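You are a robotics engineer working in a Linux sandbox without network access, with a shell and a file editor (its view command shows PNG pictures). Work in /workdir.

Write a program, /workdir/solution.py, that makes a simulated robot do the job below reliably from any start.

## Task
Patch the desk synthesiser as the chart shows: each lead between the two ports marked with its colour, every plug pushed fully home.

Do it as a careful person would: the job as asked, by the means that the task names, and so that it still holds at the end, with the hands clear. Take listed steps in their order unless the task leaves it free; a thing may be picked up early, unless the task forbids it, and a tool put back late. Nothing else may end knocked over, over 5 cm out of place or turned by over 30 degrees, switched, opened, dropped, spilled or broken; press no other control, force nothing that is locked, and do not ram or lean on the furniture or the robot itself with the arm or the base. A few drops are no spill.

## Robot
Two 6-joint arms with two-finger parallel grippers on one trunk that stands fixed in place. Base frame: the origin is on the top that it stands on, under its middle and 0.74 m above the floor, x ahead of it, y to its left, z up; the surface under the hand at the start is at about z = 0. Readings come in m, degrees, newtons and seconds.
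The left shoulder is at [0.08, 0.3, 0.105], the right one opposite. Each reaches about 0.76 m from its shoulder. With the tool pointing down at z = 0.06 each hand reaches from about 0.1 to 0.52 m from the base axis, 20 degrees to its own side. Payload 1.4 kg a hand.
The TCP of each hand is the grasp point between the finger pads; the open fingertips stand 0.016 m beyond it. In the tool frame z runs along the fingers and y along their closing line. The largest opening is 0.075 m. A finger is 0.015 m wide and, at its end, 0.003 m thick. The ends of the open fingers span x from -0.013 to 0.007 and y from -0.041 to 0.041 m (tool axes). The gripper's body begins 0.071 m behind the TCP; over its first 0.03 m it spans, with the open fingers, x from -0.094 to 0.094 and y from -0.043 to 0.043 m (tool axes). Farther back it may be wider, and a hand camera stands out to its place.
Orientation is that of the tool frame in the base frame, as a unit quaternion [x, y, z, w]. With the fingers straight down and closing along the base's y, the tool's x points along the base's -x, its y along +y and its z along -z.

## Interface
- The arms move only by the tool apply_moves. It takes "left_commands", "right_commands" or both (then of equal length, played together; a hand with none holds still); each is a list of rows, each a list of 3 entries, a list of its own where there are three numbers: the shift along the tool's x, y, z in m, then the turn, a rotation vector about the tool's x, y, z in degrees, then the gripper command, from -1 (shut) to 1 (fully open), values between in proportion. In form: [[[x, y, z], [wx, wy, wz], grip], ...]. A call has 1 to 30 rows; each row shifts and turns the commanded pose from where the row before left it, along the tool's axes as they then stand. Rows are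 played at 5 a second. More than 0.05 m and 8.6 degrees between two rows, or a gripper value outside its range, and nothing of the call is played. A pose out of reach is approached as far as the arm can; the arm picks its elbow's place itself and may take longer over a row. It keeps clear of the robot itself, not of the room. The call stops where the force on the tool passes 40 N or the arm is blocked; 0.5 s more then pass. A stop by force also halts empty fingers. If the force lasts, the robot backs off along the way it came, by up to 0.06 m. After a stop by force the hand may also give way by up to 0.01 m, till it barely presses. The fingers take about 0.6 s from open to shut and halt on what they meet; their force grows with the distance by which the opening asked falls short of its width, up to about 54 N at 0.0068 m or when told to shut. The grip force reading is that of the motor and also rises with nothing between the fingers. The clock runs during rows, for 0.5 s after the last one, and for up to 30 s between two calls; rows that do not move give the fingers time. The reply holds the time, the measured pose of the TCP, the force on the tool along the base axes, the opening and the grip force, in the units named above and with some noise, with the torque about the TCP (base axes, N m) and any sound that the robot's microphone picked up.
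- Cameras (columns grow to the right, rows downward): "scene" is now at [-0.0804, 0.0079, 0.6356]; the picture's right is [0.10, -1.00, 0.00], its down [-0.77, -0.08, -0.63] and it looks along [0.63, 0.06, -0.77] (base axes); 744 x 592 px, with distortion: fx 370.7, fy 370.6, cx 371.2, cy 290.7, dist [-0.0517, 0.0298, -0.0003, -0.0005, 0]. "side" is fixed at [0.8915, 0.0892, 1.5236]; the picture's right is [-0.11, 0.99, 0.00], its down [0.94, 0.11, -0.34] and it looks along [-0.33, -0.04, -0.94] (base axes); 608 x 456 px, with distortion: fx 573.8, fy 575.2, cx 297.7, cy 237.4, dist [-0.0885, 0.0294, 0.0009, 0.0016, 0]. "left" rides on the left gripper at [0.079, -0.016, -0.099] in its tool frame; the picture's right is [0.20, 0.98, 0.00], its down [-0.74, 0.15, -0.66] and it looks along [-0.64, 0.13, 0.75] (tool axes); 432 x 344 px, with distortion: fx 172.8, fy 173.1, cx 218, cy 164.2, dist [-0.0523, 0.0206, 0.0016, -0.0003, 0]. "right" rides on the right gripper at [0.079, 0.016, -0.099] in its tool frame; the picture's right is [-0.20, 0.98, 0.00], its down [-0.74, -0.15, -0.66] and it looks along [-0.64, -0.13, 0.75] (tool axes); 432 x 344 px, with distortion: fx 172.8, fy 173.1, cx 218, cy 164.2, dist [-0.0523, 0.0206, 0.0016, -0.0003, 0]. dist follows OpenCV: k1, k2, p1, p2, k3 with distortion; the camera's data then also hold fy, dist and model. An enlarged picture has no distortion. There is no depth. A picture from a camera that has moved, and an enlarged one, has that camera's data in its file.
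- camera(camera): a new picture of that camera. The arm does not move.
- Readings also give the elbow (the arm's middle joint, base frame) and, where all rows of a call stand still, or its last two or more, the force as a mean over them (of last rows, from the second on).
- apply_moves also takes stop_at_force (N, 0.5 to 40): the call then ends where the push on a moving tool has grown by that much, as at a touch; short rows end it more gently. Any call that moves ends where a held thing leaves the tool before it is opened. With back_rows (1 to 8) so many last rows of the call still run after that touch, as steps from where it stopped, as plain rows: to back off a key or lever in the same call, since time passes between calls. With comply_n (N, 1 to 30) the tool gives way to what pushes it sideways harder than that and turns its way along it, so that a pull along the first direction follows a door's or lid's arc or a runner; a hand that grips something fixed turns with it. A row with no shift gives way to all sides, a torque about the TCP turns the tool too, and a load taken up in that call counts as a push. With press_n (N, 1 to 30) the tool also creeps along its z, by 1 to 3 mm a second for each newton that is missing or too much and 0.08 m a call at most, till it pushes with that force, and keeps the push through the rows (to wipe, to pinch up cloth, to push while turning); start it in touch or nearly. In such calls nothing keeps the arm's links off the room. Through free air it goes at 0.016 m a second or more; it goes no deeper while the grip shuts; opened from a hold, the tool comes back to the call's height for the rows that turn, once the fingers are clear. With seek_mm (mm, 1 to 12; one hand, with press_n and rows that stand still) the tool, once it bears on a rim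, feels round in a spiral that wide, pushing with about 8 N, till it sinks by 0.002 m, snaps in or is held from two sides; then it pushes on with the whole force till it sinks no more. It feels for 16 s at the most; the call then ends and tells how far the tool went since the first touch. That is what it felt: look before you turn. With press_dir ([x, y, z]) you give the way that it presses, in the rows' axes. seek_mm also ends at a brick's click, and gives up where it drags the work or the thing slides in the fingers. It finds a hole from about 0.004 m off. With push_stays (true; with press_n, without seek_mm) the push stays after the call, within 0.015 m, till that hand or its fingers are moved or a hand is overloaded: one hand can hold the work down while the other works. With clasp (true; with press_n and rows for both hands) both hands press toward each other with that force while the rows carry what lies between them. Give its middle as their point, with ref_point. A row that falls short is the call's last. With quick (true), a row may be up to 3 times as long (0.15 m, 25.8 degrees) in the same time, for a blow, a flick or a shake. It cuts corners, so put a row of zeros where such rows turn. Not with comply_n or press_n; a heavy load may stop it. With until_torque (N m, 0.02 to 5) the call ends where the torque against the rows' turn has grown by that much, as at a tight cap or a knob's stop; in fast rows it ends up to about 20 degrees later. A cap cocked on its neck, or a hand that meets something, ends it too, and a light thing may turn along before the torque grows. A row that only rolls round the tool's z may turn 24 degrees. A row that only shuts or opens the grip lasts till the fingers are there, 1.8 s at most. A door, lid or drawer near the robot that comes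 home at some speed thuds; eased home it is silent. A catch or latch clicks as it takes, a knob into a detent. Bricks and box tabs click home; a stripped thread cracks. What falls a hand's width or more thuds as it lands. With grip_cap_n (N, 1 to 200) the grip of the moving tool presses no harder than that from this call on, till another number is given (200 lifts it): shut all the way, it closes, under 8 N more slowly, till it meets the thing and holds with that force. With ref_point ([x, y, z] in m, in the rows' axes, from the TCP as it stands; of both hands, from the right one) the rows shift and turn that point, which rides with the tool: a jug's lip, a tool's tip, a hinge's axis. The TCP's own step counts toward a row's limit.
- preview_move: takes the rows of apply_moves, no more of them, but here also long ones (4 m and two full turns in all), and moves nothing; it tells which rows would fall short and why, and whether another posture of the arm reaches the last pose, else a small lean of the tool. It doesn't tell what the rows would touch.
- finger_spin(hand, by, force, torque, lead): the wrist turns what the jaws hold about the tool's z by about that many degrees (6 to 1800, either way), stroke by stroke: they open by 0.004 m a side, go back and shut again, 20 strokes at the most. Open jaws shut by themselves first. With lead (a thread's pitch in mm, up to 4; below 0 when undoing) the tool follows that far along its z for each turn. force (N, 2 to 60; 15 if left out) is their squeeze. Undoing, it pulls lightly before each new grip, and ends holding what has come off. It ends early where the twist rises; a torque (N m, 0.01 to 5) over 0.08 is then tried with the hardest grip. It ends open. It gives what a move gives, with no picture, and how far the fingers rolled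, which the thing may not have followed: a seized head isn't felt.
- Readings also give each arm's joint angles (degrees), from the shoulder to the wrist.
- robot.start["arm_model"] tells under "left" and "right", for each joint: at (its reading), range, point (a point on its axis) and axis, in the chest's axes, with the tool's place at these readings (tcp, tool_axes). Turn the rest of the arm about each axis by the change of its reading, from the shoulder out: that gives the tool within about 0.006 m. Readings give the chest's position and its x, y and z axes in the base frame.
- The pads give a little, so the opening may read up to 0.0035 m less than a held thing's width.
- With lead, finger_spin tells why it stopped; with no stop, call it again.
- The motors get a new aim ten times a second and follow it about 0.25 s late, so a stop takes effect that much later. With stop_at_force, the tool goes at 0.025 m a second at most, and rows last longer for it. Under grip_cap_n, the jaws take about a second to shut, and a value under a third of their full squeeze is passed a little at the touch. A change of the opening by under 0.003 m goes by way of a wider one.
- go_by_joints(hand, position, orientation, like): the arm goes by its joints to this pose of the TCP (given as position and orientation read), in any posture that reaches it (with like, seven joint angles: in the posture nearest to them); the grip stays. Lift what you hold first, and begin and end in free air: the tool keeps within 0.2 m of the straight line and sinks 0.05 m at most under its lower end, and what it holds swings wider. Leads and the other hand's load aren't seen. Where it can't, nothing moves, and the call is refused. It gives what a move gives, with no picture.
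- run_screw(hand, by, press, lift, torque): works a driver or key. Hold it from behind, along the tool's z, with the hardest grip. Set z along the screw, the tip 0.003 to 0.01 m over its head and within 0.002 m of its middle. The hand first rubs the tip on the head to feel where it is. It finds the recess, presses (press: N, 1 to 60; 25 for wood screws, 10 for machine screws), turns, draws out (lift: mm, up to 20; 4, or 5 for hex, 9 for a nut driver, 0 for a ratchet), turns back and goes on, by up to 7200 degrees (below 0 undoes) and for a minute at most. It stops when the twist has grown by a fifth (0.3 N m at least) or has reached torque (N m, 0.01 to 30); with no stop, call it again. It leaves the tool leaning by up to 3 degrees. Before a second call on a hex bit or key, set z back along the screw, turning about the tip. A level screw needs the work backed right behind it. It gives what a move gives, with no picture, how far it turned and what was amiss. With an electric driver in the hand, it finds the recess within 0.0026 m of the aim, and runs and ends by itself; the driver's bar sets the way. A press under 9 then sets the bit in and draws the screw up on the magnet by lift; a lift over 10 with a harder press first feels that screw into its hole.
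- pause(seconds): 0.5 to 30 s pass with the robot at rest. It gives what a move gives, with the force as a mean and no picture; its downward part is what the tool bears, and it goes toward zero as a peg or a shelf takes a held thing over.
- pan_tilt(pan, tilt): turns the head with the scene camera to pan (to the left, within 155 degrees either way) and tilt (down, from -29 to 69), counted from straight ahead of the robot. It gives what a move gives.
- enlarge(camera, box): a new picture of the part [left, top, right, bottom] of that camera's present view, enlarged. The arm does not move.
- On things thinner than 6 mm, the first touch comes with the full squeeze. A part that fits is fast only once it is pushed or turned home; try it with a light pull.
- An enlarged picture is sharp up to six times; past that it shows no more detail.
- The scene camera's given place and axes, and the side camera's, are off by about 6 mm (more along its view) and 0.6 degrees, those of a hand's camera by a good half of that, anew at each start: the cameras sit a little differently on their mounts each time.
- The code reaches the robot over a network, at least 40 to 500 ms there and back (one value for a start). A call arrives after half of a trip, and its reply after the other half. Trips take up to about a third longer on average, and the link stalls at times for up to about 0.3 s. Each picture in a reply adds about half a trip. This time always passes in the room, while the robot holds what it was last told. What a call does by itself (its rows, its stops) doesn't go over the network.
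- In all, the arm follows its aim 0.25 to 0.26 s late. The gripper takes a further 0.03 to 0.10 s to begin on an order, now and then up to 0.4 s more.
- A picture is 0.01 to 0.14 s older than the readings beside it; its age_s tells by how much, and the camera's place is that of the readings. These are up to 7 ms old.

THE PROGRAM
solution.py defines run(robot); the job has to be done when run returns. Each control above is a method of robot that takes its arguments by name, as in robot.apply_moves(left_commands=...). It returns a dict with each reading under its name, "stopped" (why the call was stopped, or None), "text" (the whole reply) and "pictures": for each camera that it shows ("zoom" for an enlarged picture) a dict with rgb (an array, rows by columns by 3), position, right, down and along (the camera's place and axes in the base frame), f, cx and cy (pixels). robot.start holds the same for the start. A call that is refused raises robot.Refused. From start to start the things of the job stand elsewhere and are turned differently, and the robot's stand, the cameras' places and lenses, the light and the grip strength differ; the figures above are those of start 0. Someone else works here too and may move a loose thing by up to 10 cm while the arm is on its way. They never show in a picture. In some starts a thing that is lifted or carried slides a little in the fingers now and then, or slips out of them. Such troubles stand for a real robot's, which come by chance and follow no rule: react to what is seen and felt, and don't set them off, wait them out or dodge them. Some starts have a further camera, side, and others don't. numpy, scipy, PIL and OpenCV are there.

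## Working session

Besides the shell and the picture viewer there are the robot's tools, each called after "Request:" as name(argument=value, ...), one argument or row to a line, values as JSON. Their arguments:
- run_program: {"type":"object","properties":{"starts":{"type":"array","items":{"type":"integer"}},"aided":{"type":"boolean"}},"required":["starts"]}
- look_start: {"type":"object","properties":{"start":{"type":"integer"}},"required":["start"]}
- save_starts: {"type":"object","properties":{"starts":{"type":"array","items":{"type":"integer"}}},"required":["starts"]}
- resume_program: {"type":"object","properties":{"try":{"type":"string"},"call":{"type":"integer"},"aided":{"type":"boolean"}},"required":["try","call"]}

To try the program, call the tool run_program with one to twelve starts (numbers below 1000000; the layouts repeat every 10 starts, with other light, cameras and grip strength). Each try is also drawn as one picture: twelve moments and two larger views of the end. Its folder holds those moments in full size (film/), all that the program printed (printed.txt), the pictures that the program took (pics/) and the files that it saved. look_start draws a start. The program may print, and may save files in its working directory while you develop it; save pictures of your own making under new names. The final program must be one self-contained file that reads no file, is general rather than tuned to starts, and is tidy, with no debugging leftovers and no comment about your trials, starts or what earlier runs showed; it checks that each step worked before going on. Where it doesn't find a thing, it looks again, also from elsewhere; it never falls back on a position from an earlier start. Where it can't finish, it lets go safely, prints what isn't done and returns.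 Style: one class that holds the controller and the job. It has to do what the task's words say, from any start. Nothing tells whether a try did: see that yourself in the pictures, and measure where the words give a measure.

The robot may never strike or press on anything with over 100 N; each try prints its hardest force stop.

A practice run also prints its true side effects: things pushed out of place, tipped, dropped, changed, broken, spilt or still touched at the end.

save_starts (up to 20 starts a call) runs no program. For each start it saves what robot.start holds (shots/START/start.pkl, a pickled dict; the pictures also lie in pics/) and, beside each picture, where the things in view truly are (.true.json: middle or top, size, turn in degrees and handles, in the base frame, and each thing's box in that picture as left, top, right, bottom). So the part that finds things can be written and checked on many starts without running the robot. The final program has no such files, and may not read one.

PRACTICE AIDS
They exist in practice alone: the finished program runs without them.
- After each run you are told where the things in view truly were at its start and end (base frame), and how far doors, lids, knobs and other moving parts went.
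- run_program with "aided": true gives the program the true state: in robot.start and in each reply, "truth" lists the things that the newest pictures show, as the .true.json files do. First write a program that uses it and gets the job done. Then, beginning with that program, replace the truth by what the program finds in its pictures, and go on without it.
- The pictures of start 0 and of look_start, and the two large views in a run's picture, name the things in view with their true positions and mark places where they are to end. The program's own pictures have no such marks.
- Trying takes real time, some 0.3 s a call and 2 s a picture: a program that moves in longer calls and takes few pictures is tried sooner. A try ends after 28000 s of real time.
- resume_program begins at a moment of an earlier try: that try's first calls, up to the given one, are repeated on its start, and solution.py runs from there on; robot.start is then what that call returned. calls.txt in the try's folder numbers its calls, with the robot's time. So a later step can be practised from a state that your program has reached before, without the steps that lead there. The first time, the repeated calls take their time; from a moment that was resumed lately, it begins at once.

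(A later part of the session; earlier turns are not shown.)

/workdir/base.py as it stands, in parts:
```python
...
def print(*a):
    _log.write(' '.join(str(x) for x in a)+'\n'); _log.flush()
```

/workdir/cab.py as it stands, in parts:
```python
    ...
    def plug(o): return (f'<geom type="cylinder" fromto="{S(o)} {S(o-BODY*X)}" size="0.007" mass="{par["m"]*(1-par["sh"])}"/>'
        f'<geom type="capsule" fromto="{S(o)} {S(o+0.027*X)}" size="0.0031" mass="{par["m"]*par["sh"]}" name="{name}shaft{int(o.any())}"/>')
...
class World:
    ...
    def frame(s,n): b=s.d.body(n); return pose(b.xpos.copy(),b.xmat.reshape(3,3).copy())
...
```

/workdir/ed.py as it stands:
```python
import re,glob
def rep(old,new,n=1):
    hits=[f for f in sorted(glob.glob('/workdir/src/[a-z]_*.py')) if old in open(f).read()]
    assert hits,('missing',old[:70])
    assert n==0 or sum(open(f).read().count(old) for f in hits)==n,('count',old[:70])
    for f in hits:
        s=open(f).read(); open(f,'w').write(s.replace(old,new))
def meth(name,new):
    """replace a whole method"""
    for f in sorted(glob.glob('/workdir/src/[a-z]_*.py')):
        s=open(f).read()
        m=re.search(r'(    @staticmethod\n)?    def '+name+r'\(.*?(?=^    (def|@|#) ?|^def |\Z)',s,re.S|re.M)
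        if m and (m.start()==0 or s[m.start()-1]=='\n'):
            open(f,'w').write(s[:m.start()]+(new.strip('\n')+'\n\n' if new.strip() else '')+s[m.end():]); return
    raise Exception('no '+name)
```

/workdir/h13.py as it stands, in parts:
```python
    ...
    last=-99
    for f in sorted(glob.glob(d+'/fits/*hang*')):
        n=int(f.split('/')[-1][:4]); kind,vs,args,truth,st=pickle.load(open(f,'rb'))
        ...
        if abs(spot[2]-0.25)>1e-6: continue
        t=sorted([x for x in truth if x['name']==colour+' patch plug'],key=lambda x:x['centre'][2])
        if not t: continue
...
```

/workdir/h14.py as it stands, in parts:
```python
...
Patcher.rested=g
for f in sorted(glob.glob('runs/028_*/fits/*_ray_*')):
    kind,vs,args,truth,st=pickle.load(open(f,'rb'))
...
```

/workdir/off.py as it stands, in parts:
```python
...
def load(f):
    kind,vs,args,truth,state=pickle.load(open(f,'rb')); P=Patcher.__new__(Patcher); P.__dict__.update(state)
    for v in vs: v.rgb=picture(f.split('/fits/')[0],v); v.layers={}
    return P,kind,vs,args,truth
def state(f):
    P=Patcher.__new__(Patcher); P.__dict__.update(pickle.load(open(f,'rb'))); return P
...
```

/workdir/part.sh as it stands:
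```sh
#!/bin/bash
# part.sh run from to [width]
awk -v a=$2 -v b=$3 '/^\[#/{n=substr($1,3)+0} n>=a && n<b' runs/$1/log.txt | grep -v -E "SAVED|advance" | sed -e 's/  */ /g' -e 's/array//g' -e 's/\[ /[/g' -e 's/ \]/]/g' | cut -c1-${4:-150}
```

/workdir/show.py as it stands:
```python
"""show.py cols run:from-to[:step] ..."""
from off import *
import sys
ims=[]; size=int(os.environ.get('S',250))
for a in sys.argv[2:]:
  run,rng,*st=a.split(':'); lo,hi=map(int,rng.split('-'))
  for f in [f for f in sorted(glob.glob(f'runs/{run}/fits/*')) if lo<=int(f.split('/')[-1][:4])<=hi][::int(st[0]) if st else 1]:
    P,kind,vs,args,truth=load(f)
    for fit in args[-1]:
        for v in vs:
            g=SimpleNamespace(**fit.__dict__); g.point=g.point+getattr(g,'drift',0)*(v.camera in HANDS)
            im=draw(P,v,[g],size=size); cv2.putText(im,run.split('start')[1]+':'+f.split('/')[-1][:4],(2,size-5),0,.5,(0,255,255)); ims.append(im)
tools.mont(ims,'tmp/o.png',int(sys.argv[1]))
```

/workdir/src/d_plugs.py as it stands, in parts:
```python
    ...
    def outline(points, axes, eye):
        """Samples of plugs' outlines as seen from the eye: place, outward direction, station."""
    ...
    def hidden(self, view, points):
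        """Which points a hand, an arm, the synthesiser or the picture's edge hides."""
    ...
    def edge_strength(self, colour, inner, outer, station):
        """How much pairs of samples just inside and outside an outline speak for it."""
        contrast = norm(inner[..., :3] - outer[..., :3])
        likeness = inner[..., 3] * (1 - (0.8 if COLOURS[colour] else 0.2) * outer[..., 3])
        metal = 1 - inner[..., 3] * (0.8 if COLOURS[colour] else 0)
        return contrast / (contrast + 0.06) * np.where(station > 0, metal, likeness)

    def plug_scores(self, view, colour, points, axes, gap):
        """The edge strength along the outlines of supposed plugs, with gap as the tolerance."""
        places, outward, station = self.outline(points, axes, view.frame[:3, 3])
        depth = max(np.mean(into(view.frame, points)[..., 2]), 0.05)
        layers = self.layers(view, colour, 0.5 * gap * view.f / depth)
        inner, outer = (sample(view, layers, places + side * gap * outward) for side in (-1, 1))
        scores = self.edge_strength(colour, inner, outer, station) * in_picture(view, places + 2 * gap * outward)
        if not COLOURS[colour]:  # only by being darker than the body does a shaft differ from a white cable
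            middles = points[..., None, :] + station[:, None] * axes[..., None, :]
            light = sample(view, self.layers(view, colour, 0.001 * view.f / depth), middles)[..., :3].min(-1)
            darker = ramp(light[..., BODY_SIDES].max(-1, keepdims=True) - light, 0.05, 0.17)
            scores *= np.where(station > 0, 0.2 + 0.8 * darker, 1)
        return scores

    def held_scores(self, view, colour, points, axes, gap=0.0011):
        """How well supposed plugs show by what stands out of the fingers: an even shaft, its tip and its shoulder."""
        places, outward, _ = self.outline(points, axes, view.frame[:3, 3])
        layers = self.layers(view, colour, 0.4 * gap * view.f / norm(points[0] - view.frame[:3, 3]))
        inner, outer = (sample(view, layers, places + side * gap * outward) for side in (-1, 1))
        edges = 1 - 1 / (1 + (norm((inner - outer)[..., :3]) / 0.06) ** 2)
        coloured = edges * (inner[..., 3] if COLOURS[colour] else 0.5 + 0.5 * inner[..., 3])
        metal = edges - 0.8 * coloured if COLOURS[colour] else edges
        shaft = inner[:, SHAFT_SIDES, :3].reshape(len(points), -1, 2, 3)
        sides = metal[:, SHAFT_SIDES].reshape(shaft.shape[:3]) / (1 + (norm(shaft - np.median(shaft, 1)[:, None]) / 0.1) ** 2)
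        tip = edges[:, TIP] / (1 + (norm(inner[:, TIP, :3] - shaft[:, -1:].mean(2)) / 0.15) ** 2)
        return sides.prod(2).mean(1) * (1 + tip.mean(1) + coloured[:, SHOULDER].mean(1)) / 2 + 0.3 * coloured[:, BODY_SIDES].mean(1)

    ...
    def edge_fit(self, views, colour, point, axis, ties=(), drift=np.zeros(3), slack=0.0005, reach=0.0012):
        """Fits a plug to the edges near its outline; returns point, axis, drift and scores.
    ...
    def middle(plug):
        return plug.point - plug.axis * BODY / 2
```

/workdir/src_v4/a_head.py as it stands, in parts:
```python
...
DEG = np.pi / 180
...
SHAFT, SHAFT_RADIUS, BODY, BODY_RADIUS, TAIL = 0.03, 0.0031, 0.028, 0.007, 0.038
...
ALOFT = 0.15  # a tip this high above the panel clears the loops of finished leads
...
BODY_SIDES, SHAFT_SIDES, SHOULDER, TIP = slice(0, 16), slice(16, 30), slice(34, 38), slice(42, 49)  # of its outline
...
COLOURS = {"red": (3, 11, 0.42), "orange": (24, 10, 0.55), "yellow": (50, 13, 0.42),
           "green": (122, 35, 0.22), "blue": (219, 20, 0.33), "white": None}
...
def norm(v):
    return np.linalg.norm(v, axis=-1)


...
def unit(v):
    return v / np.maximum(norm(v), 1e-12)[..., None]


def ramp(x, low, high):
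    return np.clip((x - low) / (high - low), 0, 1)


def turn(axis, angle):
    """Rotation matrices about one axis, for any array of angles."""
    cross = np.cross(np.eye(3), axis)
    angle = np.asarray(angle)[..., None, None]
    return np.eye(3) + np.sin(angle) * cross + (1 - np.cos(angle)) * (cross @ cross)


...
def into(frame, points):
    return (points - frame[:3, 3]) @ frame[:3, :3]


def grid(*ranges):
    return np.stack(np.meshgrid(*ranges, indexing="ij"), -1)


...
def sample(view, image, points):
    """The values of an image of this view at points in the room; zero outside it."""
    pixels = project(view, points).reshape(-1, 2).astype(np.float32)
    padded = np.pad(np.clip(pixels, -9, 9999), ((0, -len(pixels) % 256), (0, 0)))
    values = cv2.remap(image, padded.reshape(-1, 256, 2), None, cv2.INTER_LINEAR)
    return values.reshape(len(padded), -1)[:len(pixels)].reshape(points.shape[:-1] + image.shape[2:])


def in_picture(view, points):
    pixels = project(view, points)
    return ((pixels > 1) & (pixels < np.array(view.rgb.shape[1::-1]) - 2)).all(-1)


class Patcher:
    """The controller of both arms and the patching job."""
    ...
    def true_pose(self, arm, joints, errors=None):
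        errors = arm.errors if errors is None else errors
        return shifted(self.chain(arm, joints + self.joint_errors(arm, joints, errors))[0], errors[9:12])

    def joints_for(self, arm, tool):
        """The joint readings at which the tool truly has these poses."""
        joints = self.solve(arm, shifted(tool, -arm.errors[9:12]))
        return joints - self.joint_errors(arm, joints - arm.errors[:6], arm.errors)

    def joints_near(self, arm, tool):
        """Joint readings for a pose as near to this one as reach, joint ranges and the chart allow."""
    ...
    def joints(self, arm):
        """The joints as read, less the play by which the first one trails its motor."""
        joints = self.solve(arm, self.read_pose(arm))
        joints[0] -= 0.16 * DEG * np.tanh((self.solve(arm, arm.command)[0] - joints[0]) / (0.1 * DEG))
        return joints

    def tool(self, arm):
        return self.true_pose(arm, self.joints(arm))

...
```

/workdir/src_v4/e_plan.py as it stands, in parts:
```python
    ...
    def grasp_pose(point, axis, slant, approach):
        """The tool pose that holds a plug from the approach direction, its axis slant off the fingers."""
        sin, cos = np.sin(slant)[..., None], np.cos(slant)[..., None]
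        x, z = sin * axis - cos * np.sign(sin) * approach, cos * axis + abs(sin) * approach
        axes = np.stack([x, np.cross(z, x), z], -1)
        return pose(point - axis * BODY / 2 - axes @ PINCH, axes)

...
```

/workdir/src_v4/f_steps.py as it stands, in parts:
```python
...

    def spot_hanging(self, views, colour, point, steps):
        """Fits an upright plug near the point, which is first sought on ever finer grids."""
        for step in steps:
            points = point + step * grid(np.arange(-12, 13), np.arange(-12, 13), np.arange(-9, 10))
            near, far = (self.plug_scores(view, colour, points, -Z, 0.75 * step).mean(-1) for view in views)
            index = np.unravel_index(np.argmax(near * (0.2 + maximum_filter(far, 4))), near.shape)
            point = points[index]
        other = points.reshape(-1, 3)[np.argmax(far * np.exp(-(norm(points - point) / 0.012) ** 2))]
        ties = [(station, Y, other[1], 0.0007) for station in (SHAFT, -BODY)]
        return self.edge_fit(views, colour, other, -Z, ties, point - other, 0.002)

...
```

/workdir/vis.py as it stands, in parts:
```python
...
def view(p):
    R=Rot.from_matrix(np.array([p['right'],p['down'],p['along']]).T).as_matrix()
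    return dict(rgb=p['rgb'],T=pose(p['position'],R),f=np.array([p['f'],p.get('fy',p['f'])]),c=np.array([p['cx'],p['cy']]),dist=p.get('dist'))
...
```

```bash
cd /workdir; ./part.sh 028_start8 240 392 200 | grep -E "hanging|^\[#" | sed -e 's/c \[[^]]*\]//' | cut -c1-150; S=220 python3 show.py 8 028_start8:244-283 028_start8:329-356
```

```text
[#240 t429 r630] catch right white@[0.4015 0.5391 0.007] ax [-0.96 0.26 0.] port None [0.4 0.0056 0.25]
 hanging [243, 244]  ax [0.05 0. -1.] tilt 3 dr [1.2 -0. 0.] sc 0.77 0.65 [([0.401, -0.003, 0.247], 4)] off [0. 50. -8.]
 hanging [246, 247]  ax [0.06 -0. -1.] tilt 4 dr [1.5 0.4 0.2] sc 0.75 0.70 [([0.401, -0.003, 0.247], 4)] off [2. 27. -2.]
 hanging [250, 251]  ax [0.07 -0.01 -1.] tilt 4 dr [1.7 0.8 2.] sc 0.51 0.71 [([0.405, 0.009, 0.247], 5)] off [1. 5. 1.]
 hanging [255, 256]  ax [0. 0. -1.] tilt 0 dr [0.6 1.1 0.7] sc 0.30 0.64 [([0.403, 0.01, 0.246], 4)] off [-2. 2. 4.]
 hanging [260, 261]  ax [0.07 -0. -1.] tilt 4 dr [0.5 0.1 0.4] sc 0.42 0.71 [([0.398, 0.016, 0.247], 4)] off [-2. 2. -2.]
 hanging [265, 266]  ax [0.06 0. -1.] tilt 4 dr [0.1 0.4 -0.1] sc 0.43 0.72 [([0.396, 0.021, 0.246], 4)] off [-2. 2. -2.]
 hanging [270, 271]  ax [0.02 -0.01 -1.] tilt 1 dr [-0.5 0.5 -0.4] sc 0.30 0.67 [([0.395, 0.025, 0.245], 4)] off [0. 2. 0.]
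 hanging [275, 276]  ax [0.01 -0.01 -1.] tilt 1 dr [-1.4 1. -1.6] sc 0.30 0.68 [([0.394, 0.03, 0.248], 4)] off [-1. 3. 1.]
 hanging [280, 281]  ax [0.02 -0.01 -1.] tilt 1 dr [-1.2 0.1 -1.4] sc 0.28 0.64 [([0.395, 0.036, 0.249], 4)] off [-1. 3. -0.]
[#284 t492 r757] SETBACK the hanging white plug does not keep still
[#285 t492 r758] let_go right
[#288 t499 r772] hang left [0.4 0.0056 0.25]
[#288 t499 r772] catch right white@[0.3983 0.0313 0.2443] ax [-0. -0. -1.] port None [0.4 0.0056 0.25]
 hanging [291, 292]  ax [-0.05 -0.03 -1.] tilt 3 dr [-0.5 -0.1 -1.1] sc 0.29 0.57 [([0.373, -0.011, 0.248], 3)] off [54. 36. -18.]
 hanging [294, 295]  ax [0.05 -0.02 -1.] tilt 3 dr [1.3 0.4 1.4] sc 0.13 0.60 [([0.379, 0.014, 0.247], 2)] off [-16. 41. -10.]
[#295 t517 r809] SETBACK the hanging white plug does not show
[#296 t517 r812] let_go right
[#299 t525 r827] hang left [0.4 0.0056 0.25]
[#299 t525 r827] catch right white@[0.4576 -0.0213 0.227] ax [-0. -0. -1.] port None [0.4 0.0056 0.25]
 hanging [302, 303]  ax [0.06 -0.01 -1.] tilt 3 dr [0.9 0.2 -0.1] sc 0.79 0.70 [([0.4, -0.001, 0.247], 4)] off [3. 52. -7.]
 hanging [305, 306]  ax [0.06 -0.01 -1.] tilt 4 dr [0.7 0.2 -0.4] sc 0.77 0.71 [([0.4, -0.001, 0.247], 4)] off [2. 27. -3.]
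 hanging [309, 310]  ax [0.07 -0. -1.] tilt 4 dr [-0.5 -0.8 -0.3] sc 0.50 0.71 [([0.404, 0.005, 0.248], 4)] off [2. 5. 1.]
 hanging [314, 315]  ax [0.07 -0.01 -1.] tilt 4 dr [2.8 0.2 3.4] sc 0.36 0.70 [([0.404, 0.011, 0.247], 4)] off [-1. 1. 2.]
[#319 t553 r881] hand_over left right [0.4 0.0056 0.25]
[#325 t568 r913] hang right [0.4 0.0056 0.25]
[#325 t568 r913] catch left white@[0.4136 0.4855 0.007] ax [0.95 -0.3 -0.] port None [0.4 0.0056 0.25]
 hanging [328, 329]  ax [-0.03 0.07 -1.] tilt 4 dr [3.9 -0.4 3.7] sc 0.54 0.58 [([0.341, 0.042, 0.293], 5)] off [-20. 27. 27.]
 hanging [331, 332]  ax [-0.12 0.04 -0.99] tilt 7 dr [-0.1 -0.3 -1.9] sc 0.62 0.50 [([0.346, 0.039, 0.294], 4)] off [-17. 34. 1.]
 hanging [335, 336]  ax [-0.08 0.03 -1.] tilt 5 dr [-2. 0.8 -2.3] sc 0.41 0.49 [([0.333, 0.026, 0.292], 6)] off [-14. 8. -5.]
 hanging [340, 341]  ax [0.01 -0.02 -1.] tilt 1 dr [1.1 -0.5 2.] sc 0.36 0.50 [([0.318, 0.016, 0.294], 8)] off [17. 7. -12.]
 hanging [345, 346]  ax [-0.08 -0.02 -1.] tilt 5 dr [-1.4 0.2 -1.3] sc 0.29 0.48 [([0.335, 0.013, 0.293], 6)] off [17. 3. -14.]
 hanging [350, 351]  ax [-0.07 -0.02 -1.] tilt 4 dr [2.1 -1.3 3.1] sc 0.43 0.55 [([0.349, 0.013, 0.294], 2)] off [20. -2. 17.]
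 hanging [355, 356]  ax [-0.01 -0. -1.] tilt 0 dr [-0. -0.1 0.] sc 0.15 0.42 [([0.341, 0.03, 0.294], 3)] off [15. -16. 2.]
[#356 t615 r1025] SETBACK the hanging white plug does not show
[#357 t615 r1030] let_go left
[#360 t625 r1054] hang right [0.4 0.0056 0.25]
[#360 t625 r1054] catch left white@[0.4134 0.0099 0.2529] ax [-0. -0. -1.] port None [0.4 0.0056 0.25]
 hanging [363, 364]  ax [-0.22 0.04 -0.97] tilt 13 dr [3.3 -0.5 2.8] sc 0.57 0.74 [([0.339, 0.038, 0.295], 5)] off [-24. 32. 26.]
 hanging [366, 367]  ax [-0.17 0.05 -0.98] tilt 10 dr [3.1 0.1 2.8] sc 0.54 0.53 [([0.338, 0.038, 0.296], 5)] off [-14. 27. 8.]
 hanging [370, 371]  ax [-0.12 0.03 -0.99] tilt 7 dr [-0.2 0.3 -0.8] sc 0.41 0.51 [([0.33, 0.03, 0.295], 6)] off [-14. 8. -7.]
 hanging [375, 376]  ax [0.03 -0.02 -1.] tilt 2 dr [1.6 -0. 2.4] sc 0.37 0.51 [([0.318, 0.018, 0.296], 9)] off [17. 8. -12.]
 hanging [380, 381]  ax [-0.06 -0.01 -1.] tilt 3 dr [-1.1 0.2 -1.4] sc 0.30 0.51 [([0.33, 0.015, 0.296], 6)] off [17. 3. -16.]
 hanging [385, 386]  ax [0.05 -0.01 -1.] tilt 3 dr [0.4 -0.2 0.5] sc 0.39 0.43 [([0.346, 0.013, 0.296], 3)] off [17. -0. -2.]
 hanging [389, 390]  ax [-0.05 0. -1.] tilt 3 dr [0.6 0.6 0.6] sc 0.16 0.43 [([0.329, 0.043, 0.297], 7)] off [10. -15. -6.]
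[#390 t671 r1191] SETBACK the hanging white plug does not show
[#391 t671 r1195] let_go left
```

View /workdir/tmp/o.png

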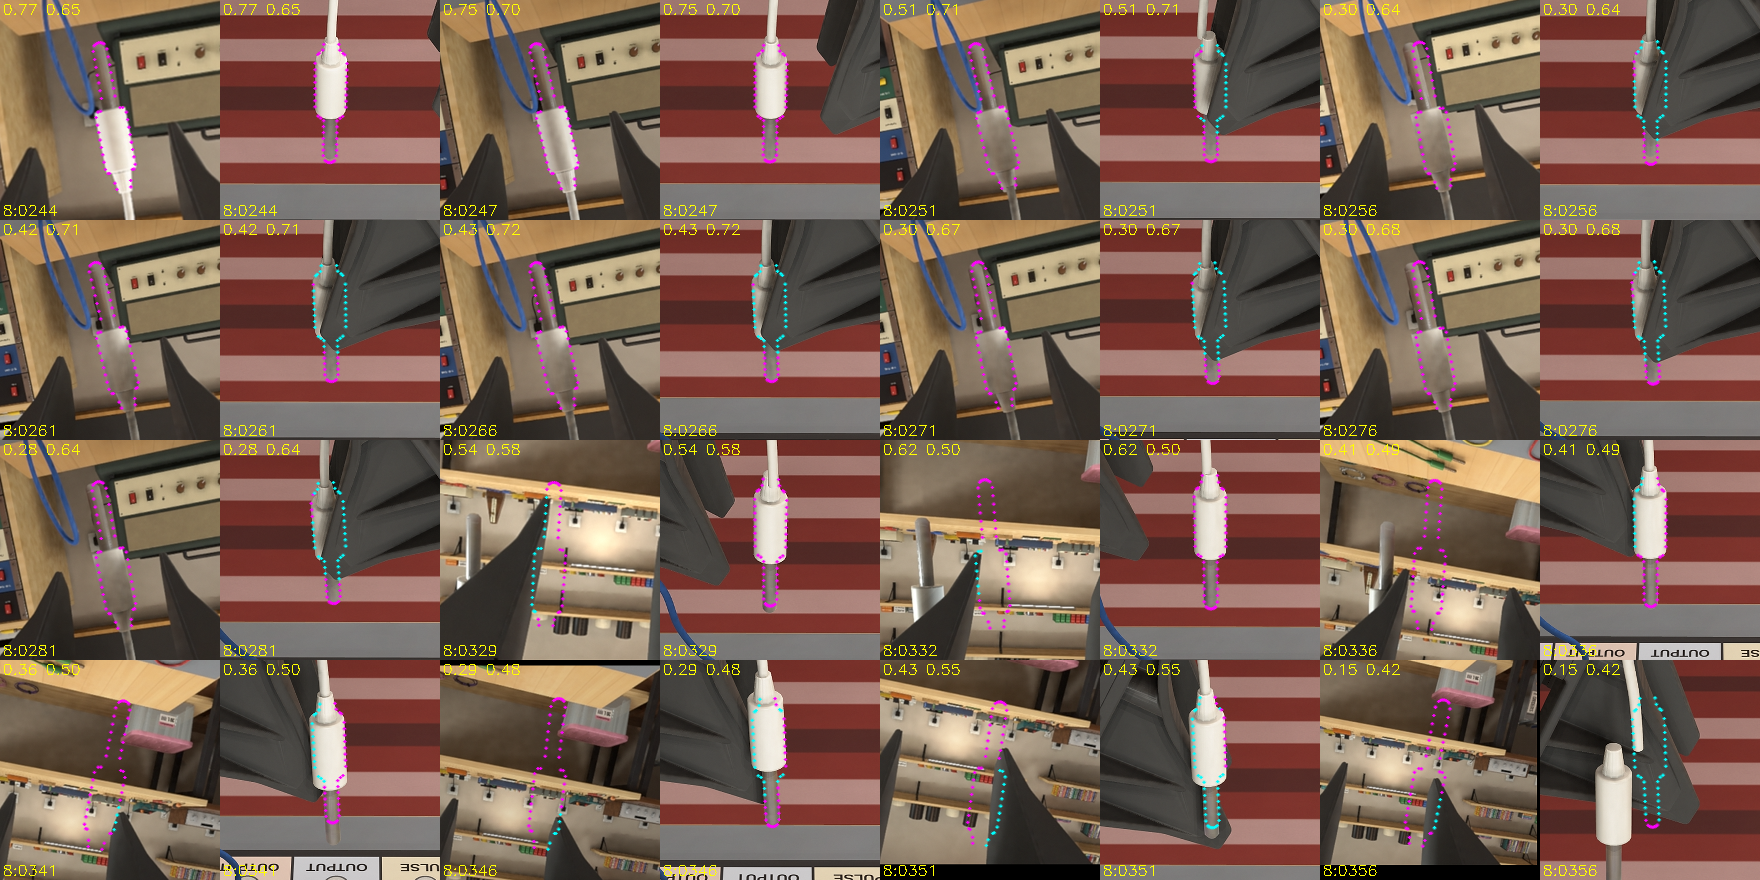

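```bash
cd /workdir; cat > h15.py <<'E'
from off import *
import sys
def sc_a(P,v,c,pts,gap): return P.plug_scores(v,c,pts,-Z,gap).mean(-1)
def sc_b(P,v,c,pts,gap):
    return P.held_scores(v,c,pts.reshape(-1,3),-Z,gap).reshape(pts.shape[:-1])
def sc_c(P,v,c,pts,gap):
    places,outward,station=P.outline(pts,-Z,v.frame[:3,3])
    depth=np.mean(norm(pts-v.frame[:3,3]))
    layers=P.layers(v,c,0.5*gap*v.f/depth)
    inner,outer=(sample(v,layers,places+side*gap*outward) for side in (-1,1))
    e=P.edge_strength(c,inner,outer,station)
    tot=1
    for part in (BODY_SIDES,SHAFT_SIDES):
        col=inner[...,part,:3].reshape(pts.shape[:-1]+(-1,2,3))
        even=1/(1+(norm(col-np.median(col,-3)[...,None,:,:])/0.08)**2)
        tot=tot*np.sqrt((e[...,part].reshape(even.shape)*even).prod(-1)).mean(-1)
    return tot*(0.3+e[...,34:].mean(-1))
def seek(P,views,c,spot,sc):
    pts=(spot+grid([0],np.arange(-.15,.15,.003),np.arange(-.1,.17,.005))).reshape(-1,3)
    best=pts[np.argsort(-sc(P,views[1],c,pts,.0025))[:40],None]
    pts=(best+np.arange(-.16,.16,.004)[:,None]*unit(best-views[1].frame[:3,3])).reshape(-1,3)
    pts=pts[pts[:,2]>spot[2]-.04]
    a,b=(sc(P,v,c,pts,.0025) for v in views); t=a*b; k=t.argmax()
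    return pts[k],a[k],b[k],t[norm(pts-pts[k])>.03].max()/t[k]
COL=dict(COLOURS)
for d in sorted(glob.glob('runs/028_*')):
    for f in sorted(glob.glob(d+'/fits/*hang*')):
        kind,vs,args,truth,st=pickle.load(open(f,'rb')); colour,spot,(fit,)=args
        if abs(spot[2]-0.25)>1e-6 or (colour!='white' and fit.score>.45): continue
        t=sorted([x for x in truth if x['name']==colour+' patch plug'],key=lambda x:x['centre'][2])
        if not t: continue
        P,kind,vs,args,truth=load(f); T=np.array(t[0]['centre'])
        hid=[P.hidden(v,T+np.linspace(-.03,.03,7)[:,None]*Z).mean() for v in vs]
        if max(hid)>.6: continue
        s='%s %s %s hid %.1f '%(d[-1],f.split('/')[-1][:4],colour[:3],max(hid))
        for sc in (sc_a,sc_b,sc_c):
            p,a,b,r=seek(P,vs,colour,spot,sc); s+='| %3.0f %.2f %.2f r%.2f '%(1000*norm(p-T),a,b,r)
        print(s)
E
sed -i 's/        if not COLOURS\[colour\]:  # only by being darker than the body does a shaft differ from a white cable/        if not COLOURS[colour] and points[..., 2].mean() < ALOFT:  # only by its darkness does a shaft differ from a white cable/' src/d_plugs.py; python3 h15.py
```

```text
0 0223 whi hid 0.0 |   8 0.69 0.80 r0.44 |   8 0.89 1.15 r0.94 |   8 0.35 0.59 r0.03 
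0 0449 gre hid 0.6 |   5 0.36 0.75 r0.80 |   5 0.77 0.61 r0.86 |  10 0.05 0.08 r0.04 
0 0464 gre hid 0.6 |   7 0.42 0.68 r0.72 |   4 0.69 0.85 r0.58 |   7 0.02 0.33 r0.01 
0 0473 gre hid 0.4 |   6 0.45 0.73 r0.68 |   6 0.92 1.06 r0.65 |   5 0.02 0.42 r0.01 
0 0714 red hid 0.0 |   8 0.63 0.42 r0.53 |   8 1.07 0.89 r0.41 |   8 0.34 0.10 r0.00 
0 0843 yel hid 0.0 |  26 0.63 0.44 r0.87 | 105 0.74 0.80 r0.64 |  28 0.09 0.10 r0.00 
1 0236 whi hid 0.3 |  14 0.66 0.63 r0.59 |  12 1.01 1.23 r0.85 |  14 0.25 0.30 r0.13 
1 0497 gre hid 0.0 |  11 0.40 0.48 r0.91 |  43 0.74 0.84 r0.75 |  11 0.11 0.08 r0.16 
1 0661 red hid 0.0 |  36 0.41 0.46 r0.66 |  30 0.93 1.07 r0.41 |  32 0.02 0.08 r0.01 
1 0669 red hid 0.0 |  27 0.54 0.42 r0.61 |  27 1.17 0.77 r0.60 |  27 0.11 0.07 r0.07 
1 0677 red hid 0.0 |  23 0.60 0.40 r0.53 |  23 1.15 0.65 r0.78 |  23 0.38 0.05 r0.04 
1 0782 red hid 0.0 |  45 0.31 0.44 r0.99 |  39 0.63 0.61 r0.96 |  22 0.03 0.02 r0.13 
2 0260 whi hid 0.0 |  11 0.68 0.77 r0.58 |  38 1.03 0.87 r0.99 |  11 0.34 0.47 r0.08 
2 1157 yel hid 0.0 |  43 0.31 0.43 r0.99 | 148 0.42 0.54 r0.78 |  15 0.04 0.02 r0.12 
2 1165 yel hid 0.0 |  15 0.43 0.35 r0.78 |  40 0.61 0.42 r0.89 |  17 0.05 0.02 r0.09 
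2 1173 yel hid 0.0 |  14 0.46 0.35 r0.77 | 100 0.22 0.77 r0.95 |  19 0.07 0.01 r0.11 
3 0244 whi hid 0.0 |   4 0.69 0.78 r0.49 |   4 1.06 1.14 r0.97 |   4 0.37 0.50 r0.04 
3 0294 whi hid 0.3 |  17 0.33 0.72 r0.96 | 161 0.89 1.10 r0.97 |  21 0.03 0.26 r0.52 
3 0672 red hid 0.1 |   7 0.53 0.54 r0.58 | 105 0.77 0.83 r0.92 |   7 0.27 0.11 r0.00 
4 0246 whi hid 0.0 |  12 0.75 0.80 r0.49 |  12 1.06 0.99 r0.89 |  12 0.51 0.57 r0.10 
4 0268 whi hid 0.0 |  11 0.57 0.60 r0.84 |  27 1.12 1.02 r0.85 |   9 0.17 0.14 r0.19 
4 0639 whi hid 0.0 |  13 0.53 0.52 r1.00 |  76 0.84 0.76 r0.92 |  84 0.05 0.11 r0.82 
4 0654 whi hid 0.0 |  13 0.55 0.54 r0.80 |  81 0.91 0.91 r0.68 |  10 0.08 0.08 r0.80 
5 0243 whi hid 0.0 |   6 0.42 0.64 r0.97 |  11 1.11 0.76 r0.94 |  59 0.06 0.30 r0.39 
5 0251 whi hid 0.0 |  15 0.47 0.67 r0.88 |  12 0.97 0.92 r0.98 |  61 0.07 0.33 r0.52 
5 0259 whi hid 0.0 |  15 0.48 0.67 r0.83 |  15 1.04 0.87 r0.95 |  61 0.06 0.31 r0.51 
5 0293 whi hid 0.0 |  14 0.67 0.67 r0.56 |  11 1.01 0.95 r0.80 |  14 0.28 0.37 r0.06 
5 0485 gre hid 0.4 |  24 0.38 0.53 r0.91 | 116 0.77 0.53 r0.85 |  30 0.01 0.21 r0.04 
5 1112 yel hid 0.0 |  14 0.50 0.49 r0.74 |  87 0.63 0.71 r0.95 |  16 0.21 0.07 r0.17 
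5 1120 yel hid 0.0 |  14 0.54 0.49 r0.75 |  18 0.51 0.84 r0.83 |  16 0.21 0.08 r0.19 
5 1140 yel hid 0.0 |  15 0.45 0.54 r0.77 |  16 0.73 0.61 r0.97 |  15 0.11 0.10 r0.21 
6 0253 whi hid 0.0 |   6 0.72 0.73 r0.56 |  41 0.84 1.42 r0.97 |   6 0.41 0.39 r0.14 
7 0285 whi hid 0.0 |  87 0.38 0.48 r0.99 |  48 0.93 0.65 r0.75 |  10 0.05 0.07 r0.34 
7 0293 whi hid 0.0 |  12 0.42 0.44 r0.95 |  44 1.02 0.64 r0.70 |  10 0.06 0.07 r0.22 
7 0302 whi hid 0.0 |  87 0.40 0.48 r0.96 |  44 0.99 0.64 r0.68 |  10 0.06 0.07 r0.39 
8 0244 whi hid 0.0 |   9 0.68 0.79 r0.49 |   9 1.04 1.02 r0.98 |   9 0.39 0.54 r0.02 
8 0292 whi hid 0.6 |  27 0.40 0.71 r0.91 |  64 0.74 1.10 r0.85 |  27 0.04 0.29 r0.52 
8 0303 whi hid 0.0 |   8 0.69 0.74 r0.47 |  24 0.97 1.02 r0.78 |  10 0.37 0.37 r0.02 
8 0329 whi hid 0.6 |  44 0.44 0.66 r0.96 |  77 1.00 0.86 r0.88 |  77 0.03 0.47 r0.44 
8 0364 whi hid 0.6 |  44 0.37 0.76 r0.99 |  76 1.01 0.86 r0.92 |  67 0.02 0.58 r0.37 
8 0463 whi hid 0.0 |   8 0.47 0.66 r0.82 |  80 1.06 0.87 r0.91 |   8 0.06 0.12 r0.53 
8 0512 whi hid 0.0 |   7 0.53 0.64 r0.73 | 123 1.04 0.87 r0.98 |  10 0.12 0.08 r0.21 
9 0256 whi hid 0.0 |  17 0.50 0.64 r0.84 |  41 0.88 0.97 r0.97 |  17 0.07 0.23 r0.28 
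9 0504 gre hid 0.4 |  12 0.44 0.58 r0.71 |  12 0.75 0.86 r0.41 |  12 0.01 0.29 r0.19 
```

```bash
cd /workdir; cat > h16.py <<'E'
from off import *
P=state('runs/028_start0/state_239.pkl')
for h,a in P.arms.items():
    print(h,(P.joints(a)/DEG).round(),P.tool(a).round(2)[:3].tolist(), a.base)
a=P.arms['right']
for x,y,z in ((.4,0,.25),(.4,-.12,.28),(.4,-.12,.32),(.34,0,.29),(.34,0,.33),(.46,0,.25),(.48,0.05,.25),(.36,0,.25),(.32,0,.25)):
    T=P.grasp_pose(np.array([x,y,z]),-Z,np.array(59*DEG),Y); q=P.joints_near(a,T); R=P.true_pose(a,q)
    print(x,y,z,(P.joints_for(a,T)/DEG).round(),(q/DEG).round(),R[:3,1].round(2),R[:3,2].round(2),(1000*(R-T)[:3,3]).round())
E
python3 h16.py
```

```text
left [-23.   4.  39.  39. -15. -86.] [[-0.55, 0.21, 0.81, 0.43], [-0.82, 0.07, -0.57, 0.05], [-0.18, -0.97, 0.14, 0.58]] [0.0598 0.3001 0.105 ]
right [ 29.  17.  51.  71.  48. -42.] [[0.0, -1.0, 0.0, 0.4], [-0.52, 0.0, 0.85, 0.01], [-0.85, -0.0, -0.52, 0.27]] [ 0.0598 -0.2999  0.105 ]
0.4 0 0.25 [ 27.  16.  52.  73.  50. -45.] [ 27.  16.  52.  73.  50. -45.] [-1.  0. -0.] [ 0.    0.86 -0.52] [0. 0. 0.]
0.4 -0.12 0.28 [  8.  19.  37. 109.  58. -73.] [  7.   5.  61.  86.  63. -73.] [-0.98  0.01 -0.22] [ 0.1   0.91 -0.41] [0. 0. 0.]
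0.4 -0.12 0.32 [  8.  35.  -0. 130.  58. -73.] [  6.   4.  55.  86.  65. -72.] [-0.95  0.02 -0.31] [ 0.14  0.93 -0.35] [ 0.  0. -0.]
0.34 0 0.29 [ 32.   6.  55.  76.  47. -39.] [ 32.   6.  55.  76.  47. -39.] [-1.  0. -0.] [ 0.    0.86 -0.52] [-0. -0. -0.]
0.34 0 0.33 [ 32.  13.  36.  88.  47. -39.] [ 32.  11.  41.  84.  48. -39.] [-1.    0.   -0.02] [ 0.01  0.87 -0.49] [-0. -0.  0.]
0.46 0 0.25 [ 23.  35.  24.  87.  52. -49.] [ 23.  31.  31.  81.  53. -49.] [-1.    0.   -0.03] [ 0.01  0.87 -0.5 ] [-0. -0.  0.]
0.48 0.05 0.25 [ 28.  49.  -0.  92.  50. -44.] [ 28.  34.  31.  67.  51. -42.] [-0.99  0.   -0.11] [ 0.05  0.9  -0.43] [0. 0. 0.]
0.36 0 0.25 [ 30.   7.  64.  68.  48. -41.] [ 30.   7.  64.  68.  48. -41.] [-1.  0. -0.] [ 0.    0.86 -0.52] [-0.  0.  0.]
0.32 0 0.25 [ 34.  -1.  74.  64.  46. -37.] [ 34.  -1.  74.  64.  46. -37.] [-1.  0. -0.] [ 0.    0.86 -0.52] [-0. -0. -0.]
```

```bash
cd /workdir; cat > p1.py <<'E'
from ed import *
meth('plug_scores','''
    def edge_samples(self, view, colour, points, axes, gap):
        """Samples at a gap inside and outside the outlines of supposed plugs, and their stations."""
        places, outward, station = self.outline(points, axes, view.frame[:3, 3])
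        layers = self.layers(view, colour, 0.45 * gap * view.f / max(into(view.frame, points)[..., 2].mean(), 0.05))
        shown = in_picture(view, places + 2 * gap * outward)[..., None]
        return *(sample(view, layers, places + side * gap * outward) * shown for side in (-1, 1)), station

    def plug_scores(self, view, colour, points, axes, gap):
        """The edge strength along the outlines of supposed plugs, with gap as the tolerance.

        On the desk, only its darkness tells a shaft from a white cable.
        """
        inner, outer, station = self.edge_samples(view, colour, points, axes, gap)
        scores = self.edge_strength(colour, inner, outer, station)
        if not COLOURS[colour] and points[..., 2].mean() < ALOFT:
            layers = self.layers(view, colour, 0.001 * view.f / norm(points - view.frame[:3, 3]).mean())
            light = sample(view, layers, points[..., None, :] + station[:, None] * axes[..., None, :])[..., :3].min(-1)
            darker = ramp(light[..., BODY_SIDES].max(-1, keepdims=True) - light, 0.05, 0.17)
            scores *= np.where(station > 0, 0.2 + 0.8 * darker, 1)
        return scores

    def hanging_scores(self, view, colour, points, axis, gap):
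        """How well supposed plugs stand out from any background: even in colour, with both sides showing."""
        inner, outer, station = self.edge_samples(view, colour, points, axis, gap)
        edges = self.edge_strength(colour, inner, outer, station)
        scores = 0.3 + edges[..., SHOULDER.start:].mean(-1)
        for part in (BODY_SIDES, SHAFT_SIDES):
            sides = inner[..., part, :3].reshape(points.shape[:-1] + (-1, 2, 3))
            even = 1 / (1 + (norm(sides - np.median(sides, -3, keepdims=True)) / 0.08) ** 2)
            scores = scores * np.sqrt((edges[..., part].reshape(even.shape) * even).prod(-1)).mean(-1)
        return scores
''')
rep('''        places, outward, _ = self.outline(points, axes, view.frame[:3, 3])
        layers = self.layers(view, colour, 0.4 * gap * view.f / norm(points[0] - view.frame[:3, 3]))
        inner, outer = (sample(view, layers, places + side * gap * outward) for side in (-1, 1))
''','''        inner, outer, _ = self.edge_samples(view, colour, points, axes, 0.0011)
''')
rep('points, axes, gap=0.0011):','points, axes):')
meth('spot_hanging','''
    def seek_hanging(self, views, plug, spot):
        """Looks for a plug that hangs anywhere near the spot: in the head's view, then along its lines of sight."""
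        def best_tilts(view):
            axes = turn(unit((spot - view.frame[:3, 3]) * [1, 1, 0]), np.arange(-24, 25, 8) * DEG) @ -Z
            scores = np.array([self.hanging_scores(view, plug.colour, points, axis, 0.0025) for axis in axes])
            return scores.max(0), axes[scores.argmax(0)]

        points = spot + grid([0], np.arange(-0.15, 0.15, 0.003), np.arange(-0.11, 0.16, 0.006)).reshape(-1, 3)
        points = points[np.argsort(-best_tilts(views[1])[0])[:12], None] + np.arange(-2, 3)[:, None] * 0.008 * Z
        points = points + np.arange(-0.16, 0.16, 0.0035)[:, None, None, None] * unit(points - views[1].frame[:3, 3])
        points = points[points[..., 2] > spot[2] - 0.04]
        (near, near_axes), (far, far_axes) = map(best_tilts, views)
        best = np.argmax(near * far)
        plug.point, plug.axis = points[best], unit(near_axes[best] + far_axes[best] + Z)
        return min(near[best], far[best]) > 0.06

    def spot_hanging(self, views, plug):
        """Fits a hanging plug anew near where it was; gives nothing if the hand's camera does not show it there."""
        points = plug.point + 0.0015 * grid(np.arange(-12, 13), np.arange(-12, 13), np.arange(-9, 10))
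        near = self.hanging_scores(views[0], plug.colour, points, plug.axis, 0.0014)
        far = self.plug_scores(views[1], plug.colour, points, plug.axis, 0.0011).mean(-1)
        best = np.unravel_index(np.argmax(near ** 0.5 * (0.2 + maximum_filter(far, 4))), near.shape)
        other = points.reshape(-1, 3)[np.argmax(far * np.exp(-(norm(points - points[best]) / 0.012) ** 2))]
        ties = [(station, Y, other[1] + station * plug.axis[1], 0.0007) for station in (SHAFT, -BODY)]
        if near[best] > 0.02:
            return self.edge_fit(views, plug.colour, other, plug.axis, ties, points[best] - other, 0.002)
''')
E
python3 p1.py; cat > h15.py <<'E'
from off import *
import sys
hs=Patcher.hanging_scores; last=[]
def g(s,*a): r=hs(s,*a); last.append(r.max()); return r
Patcher.hanging_scores=g
for d in sorted(glob.glob('runs/028_*')):
    for f in sorted(glob.glob(d+'/fits/*hang*')):
        kind,vs,args,truth,st=pickle.load(open(f,'rb')); colour,spot,(fit,)=args
        if abs(spot[2]-0.25)>1e-6 or fit.score>.55: continue
        t=sorted([x for x in truth if x['name']==colour+' patch plug'],key=lambda x:x['centre'][2])
        if not t: continue
        P,kind,vs,args,truth=load(f); T=np.array(t[0]['centre'])
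        hid=[P.hidden(v,T+np.linspace(-.03,.03,7)[:,None]*Z).mean() for v in vs]
        pl=SimpleNamespace(colour=colour); last.clear(); t0=time.time(); ok=P.seek_hanging(vs,pl,spot); t1=time.time()-t0
        s='%s %s %s hid %.1f %d err %3.0f %.2f %.2f tilt %.0f/%.0f'%(d[-1],f.split('/')[-1][:4],colour[:3],max(hid),ok,1000*norm(pl.point-T),max(last[7:14]),max(last[14:]),np.arccos(-pl.axis[2])/DEG,t[0]['tilt'])
        fit=P.spot_hanging(vs,pl)
        print(s,'fine %.2f'%last[-1],fit and '%.0f %.2f'%(1000*norm(fit.point+.004*Z-T),fit.score))
print(t1)
E
python3 h15.py
```

```text
0 0065 blu hid 0.0 1 err   8 0.28 0.49 tilt 0/3 fine 0.35 5 0.54
0 0449 gre hid 0.6 0 err   5 0.07 0.33 tilt 0/4 fine 0.05 11 0.23
0 0464 gre hid 0.6 0 err   7 0.02 0.40 tilt 0/4 fine 0.01 None
0 0473 gre hid 0.4 0 err   8 0.03 0.51 tilt 0/4 fine 0.02 None
0 0527 gre hid 0.0 1 err  14 0.31 0.36 tilt 0/7 fine 0.21 11 0.50
0 0714 red hid 0.0 1 err   7 0.29 0.11 tilt 0/2 fine 0.28 5 0.44
0 0843 yel hid 0.0 0 err  27 0.33 0.47 tilt 0/6 fine 0.35 27 0.41
1 0497 gre hid 0.0 1 err  12 0.26 0.66 tilt 11/12 fine 0.28 10 0.52
1 0661 red hid 0.0 0 err  24 0.47 0.15 tilt 11/2 fine 0.21 28 0.39
1 0669 red hid 0.0 1 err  26 0.18 0.08 tilt 0/3 fine 0.14 25 0.45
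1 0677 red hid 0.0 1 err  21 0.38 0.09 tilt 0/2 fine 0.31 22 0.47
1 0730 red hid 0.9 0 err  25 0.05 0.12 tilt 17/13 fine 0.04 24 0.38
1 0739 red hid 0.9 0 err  21 0.03 0.14 tilt 16/14 fine 0.03 21 0.19
1 0747 red hid 1.0 0 err  23 0.00 0.13 tilt 16/14 fine 0.00 None
1 0782 red hid 0.0 1 err  24 0.35 0.19 tilt 19/18 fine 0.43 22 0.59
2 1157 yel hid 0.0 1 err  16 0.23 0.52 tilt 26/25 fine 0.23 17 0.74
2 1165 yel hid 0.0 1 err  18 0.31 0.61 tilt 26/25 fine 0.23 16 0.74
2 1173 yel hid 0.0 1 err  18 0.36 0.57 tilt 26/25 fine 0.18 16 0.75
3 0065 blu hid 0.0 1 err   4 0.26 0.53 tilt 0/4 fine 0.38 5 0.48
3 0081 blu hid 0.0 0 err  37 0.17 0.52 tilt 8/1 fine 0.01 None
3 0294 whi hid 0.3 0 err  17 0.03 0.52 tilt 16/11 fine 0.03 8 0.49
3 0508 gre hid 0.0 1 err  10 0.42 0.31 tilt 0/4 fine 0.26 7 0.62
3 0672 red hid 0.1 0 err  19 0.00 0.15 tilt 24/3 fine 0.01 None
4 0066 blu hid 0.0 1 err   9 0.26 0.42 tilt 0/3 fine 0.44 7 0.49
4 0268 whi hid 0.0 1 err  10 0.26 0.59 tilt 11/10 fine 0.24 10 0.70
4 0545 whi hid 1.0 0 err 112 0.06 0.40 tilt 8/20 fine 0.03 None
4 0560 whi hid 1.0 0 err 121 0.06 0.35 tilt 0/19 fine 0.04 None
4 0590 whi hid 1.0 0 err 120 0.06 0.41 tilt 0/19 fine 0.04 121 0.48
4 0639 whi hid 0.0 1 err  10 0.29 0.41 tilt 26/20 fine 0.17 11 0.74
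4 0654 whi hid 0.0 1 err  13 0.32 0.41 tilt 19/19 fine 0.41 11 0.73
5 0067 blu hid 0.0 1 err  15 0.36 0.28 tilt 0/3 fine 0.44 15 0.53
5 0243 whi hid 0.0 0 err  58 0.06 0.30 tilt 0/3 fine 0.03 60 0.45
5 0251 whi hid 0.0 1 err  11 0.07 0.39 tilt 16/4 fine 0.04 15 0.43
5 0259 whi hid 0.0 0 err  11 0.06 0.38 tilt 16/4 fine 0.03 14 0.43
5 0485 gre hid 0.4 0 err  27 0.01 0.29 tilt 8/9 fine 0.01 None
5 1112 yel hid 0.0 1 err  13 0.31 0.48 tilt 11/18 fine 0.25 13 0.74
5 1120 yel hid 0.0 1 err  13 0.29 0.48 tilt 11/18 fine 0.22 13 0.73
5 1140 yel hid 0.0 1 err  17 0.51 0.55 tilt 17/17 fine 0.22 16 0.68
7 0064 blu hid 0.0 1 err  17 0.37 0.48 tilt 0/3 fine 0.34 15 0.52
7 0234 whi hid 0.9 0 err 135 0.02 0.03 tilt 28/3 fine 0.01 None
7 0242 whi hid 0.9 0 err 135 0.02 0.03 tilt 28/3 fine 0.01 None
7 0250 whi hid 0.9 0 err 158 0.01 0.03 tilt 36/3 fine 0.01 None
7 0285 whi hid 0.0 0 err 144 0.01 0.03 tilt 33/20 fine 0.02 None
7 0293 whi hid 0.0 0 err 144 0.02 0.03 tilt 28/20 fine 0.01 None
7 0302 whi hid 0.0 0 err 156 0.02 0.03 tilt 30/20 fine 0.01 None
8 0292 whi hid 0.6 0 err  24 0.06 0.50 tilt 19/3 fine 0.02 36 0.45
8 0463 whi hid 0.0 1 err   4 0.28 0.50 tilt 26/24 fine 0.24 6 0.74
8 0512 whi hid 0.0 1 err  18 0.36 0.45 tilt 11/15 fine 0.32 15 0.68
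9 0070 blu hid 0.0 1 err  16 0.27 0.35 tilt 0/3 fine 0.31 15 0.55
9 0256 whi hid 0.0 0 err  18 0.32 0.40 tilt 16/6 fine 0.06 26 0.36
9 0504 gre hid 0.4 0 err  12 0.03 0.39 tilt 8/6 fine 0.03 None
9 0759 red hid 0.0 1 err  15 0.40 0.12 tilt 0/2 fine 0.25 11 0.47
3.3805177211761475
```

```bash
cd /workdir; cat > h15.py <<'E'
from off import *
import sys
hs=Patcher.hanging_scores; last=[]
def g(s,*a): r=hs(s,*a); last.append(r.max()); return r
Patcher.hanging_scores=g
res={}
for d in sorted(glob.glob('runs/028_*')):
    F=sorted(glob.glob(d+'/fits/*'))
    for f,nx in zip(F,F[1:]):
        if 'hang' not in f or '_fit_' not in nx: continue
        P,kind,vs,args,truth=load(f); colour,spot,(fit,)=args
        pl=SimpleNamespace(colour=colour,point=spot,axis=fit.axis); new=P.spot_hanging(vs,pl)
        res.setdefault(colour,[]).append('%.2f/%s'%(last[-1],new and '%.0f'%(1000*norm(P.middle(new)+new.drift*[1,0,1]-P.middle(fit)-fit.drift*[1,0,1]))))
for c,r in res.items(): print(c,*r)
E
python3 h15.py
```

```text
blue 0.20/0 0.23/0 0.31/0 0.24/0 0.28/0 0.31/0 0.23/0 0.24/0 0.31/0 0.24/0
white 0.09/0 0.12/0 0.07/1 0.12/0 0.08/0 0.08/1 0.11/0 0.19/1 0.14/0 0.14/0 0.09/0 0.10/0
green 0.37/0 0.23/0 0.34/1 0.35/1 0.18/2 0.49/0 0.11/1 0.39/0 0.44/1 0.24/0 0.35/0 0.39/0 0.19/0
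red 0.32/1 0.36/0 0.40/0 0.40/0 0.49/0 0.40/0
yellow 0.42/1 0.37/0 0.34/0 0.39/0 0.37/0
orange 0.29/0 0.22/0 0.23/0
```

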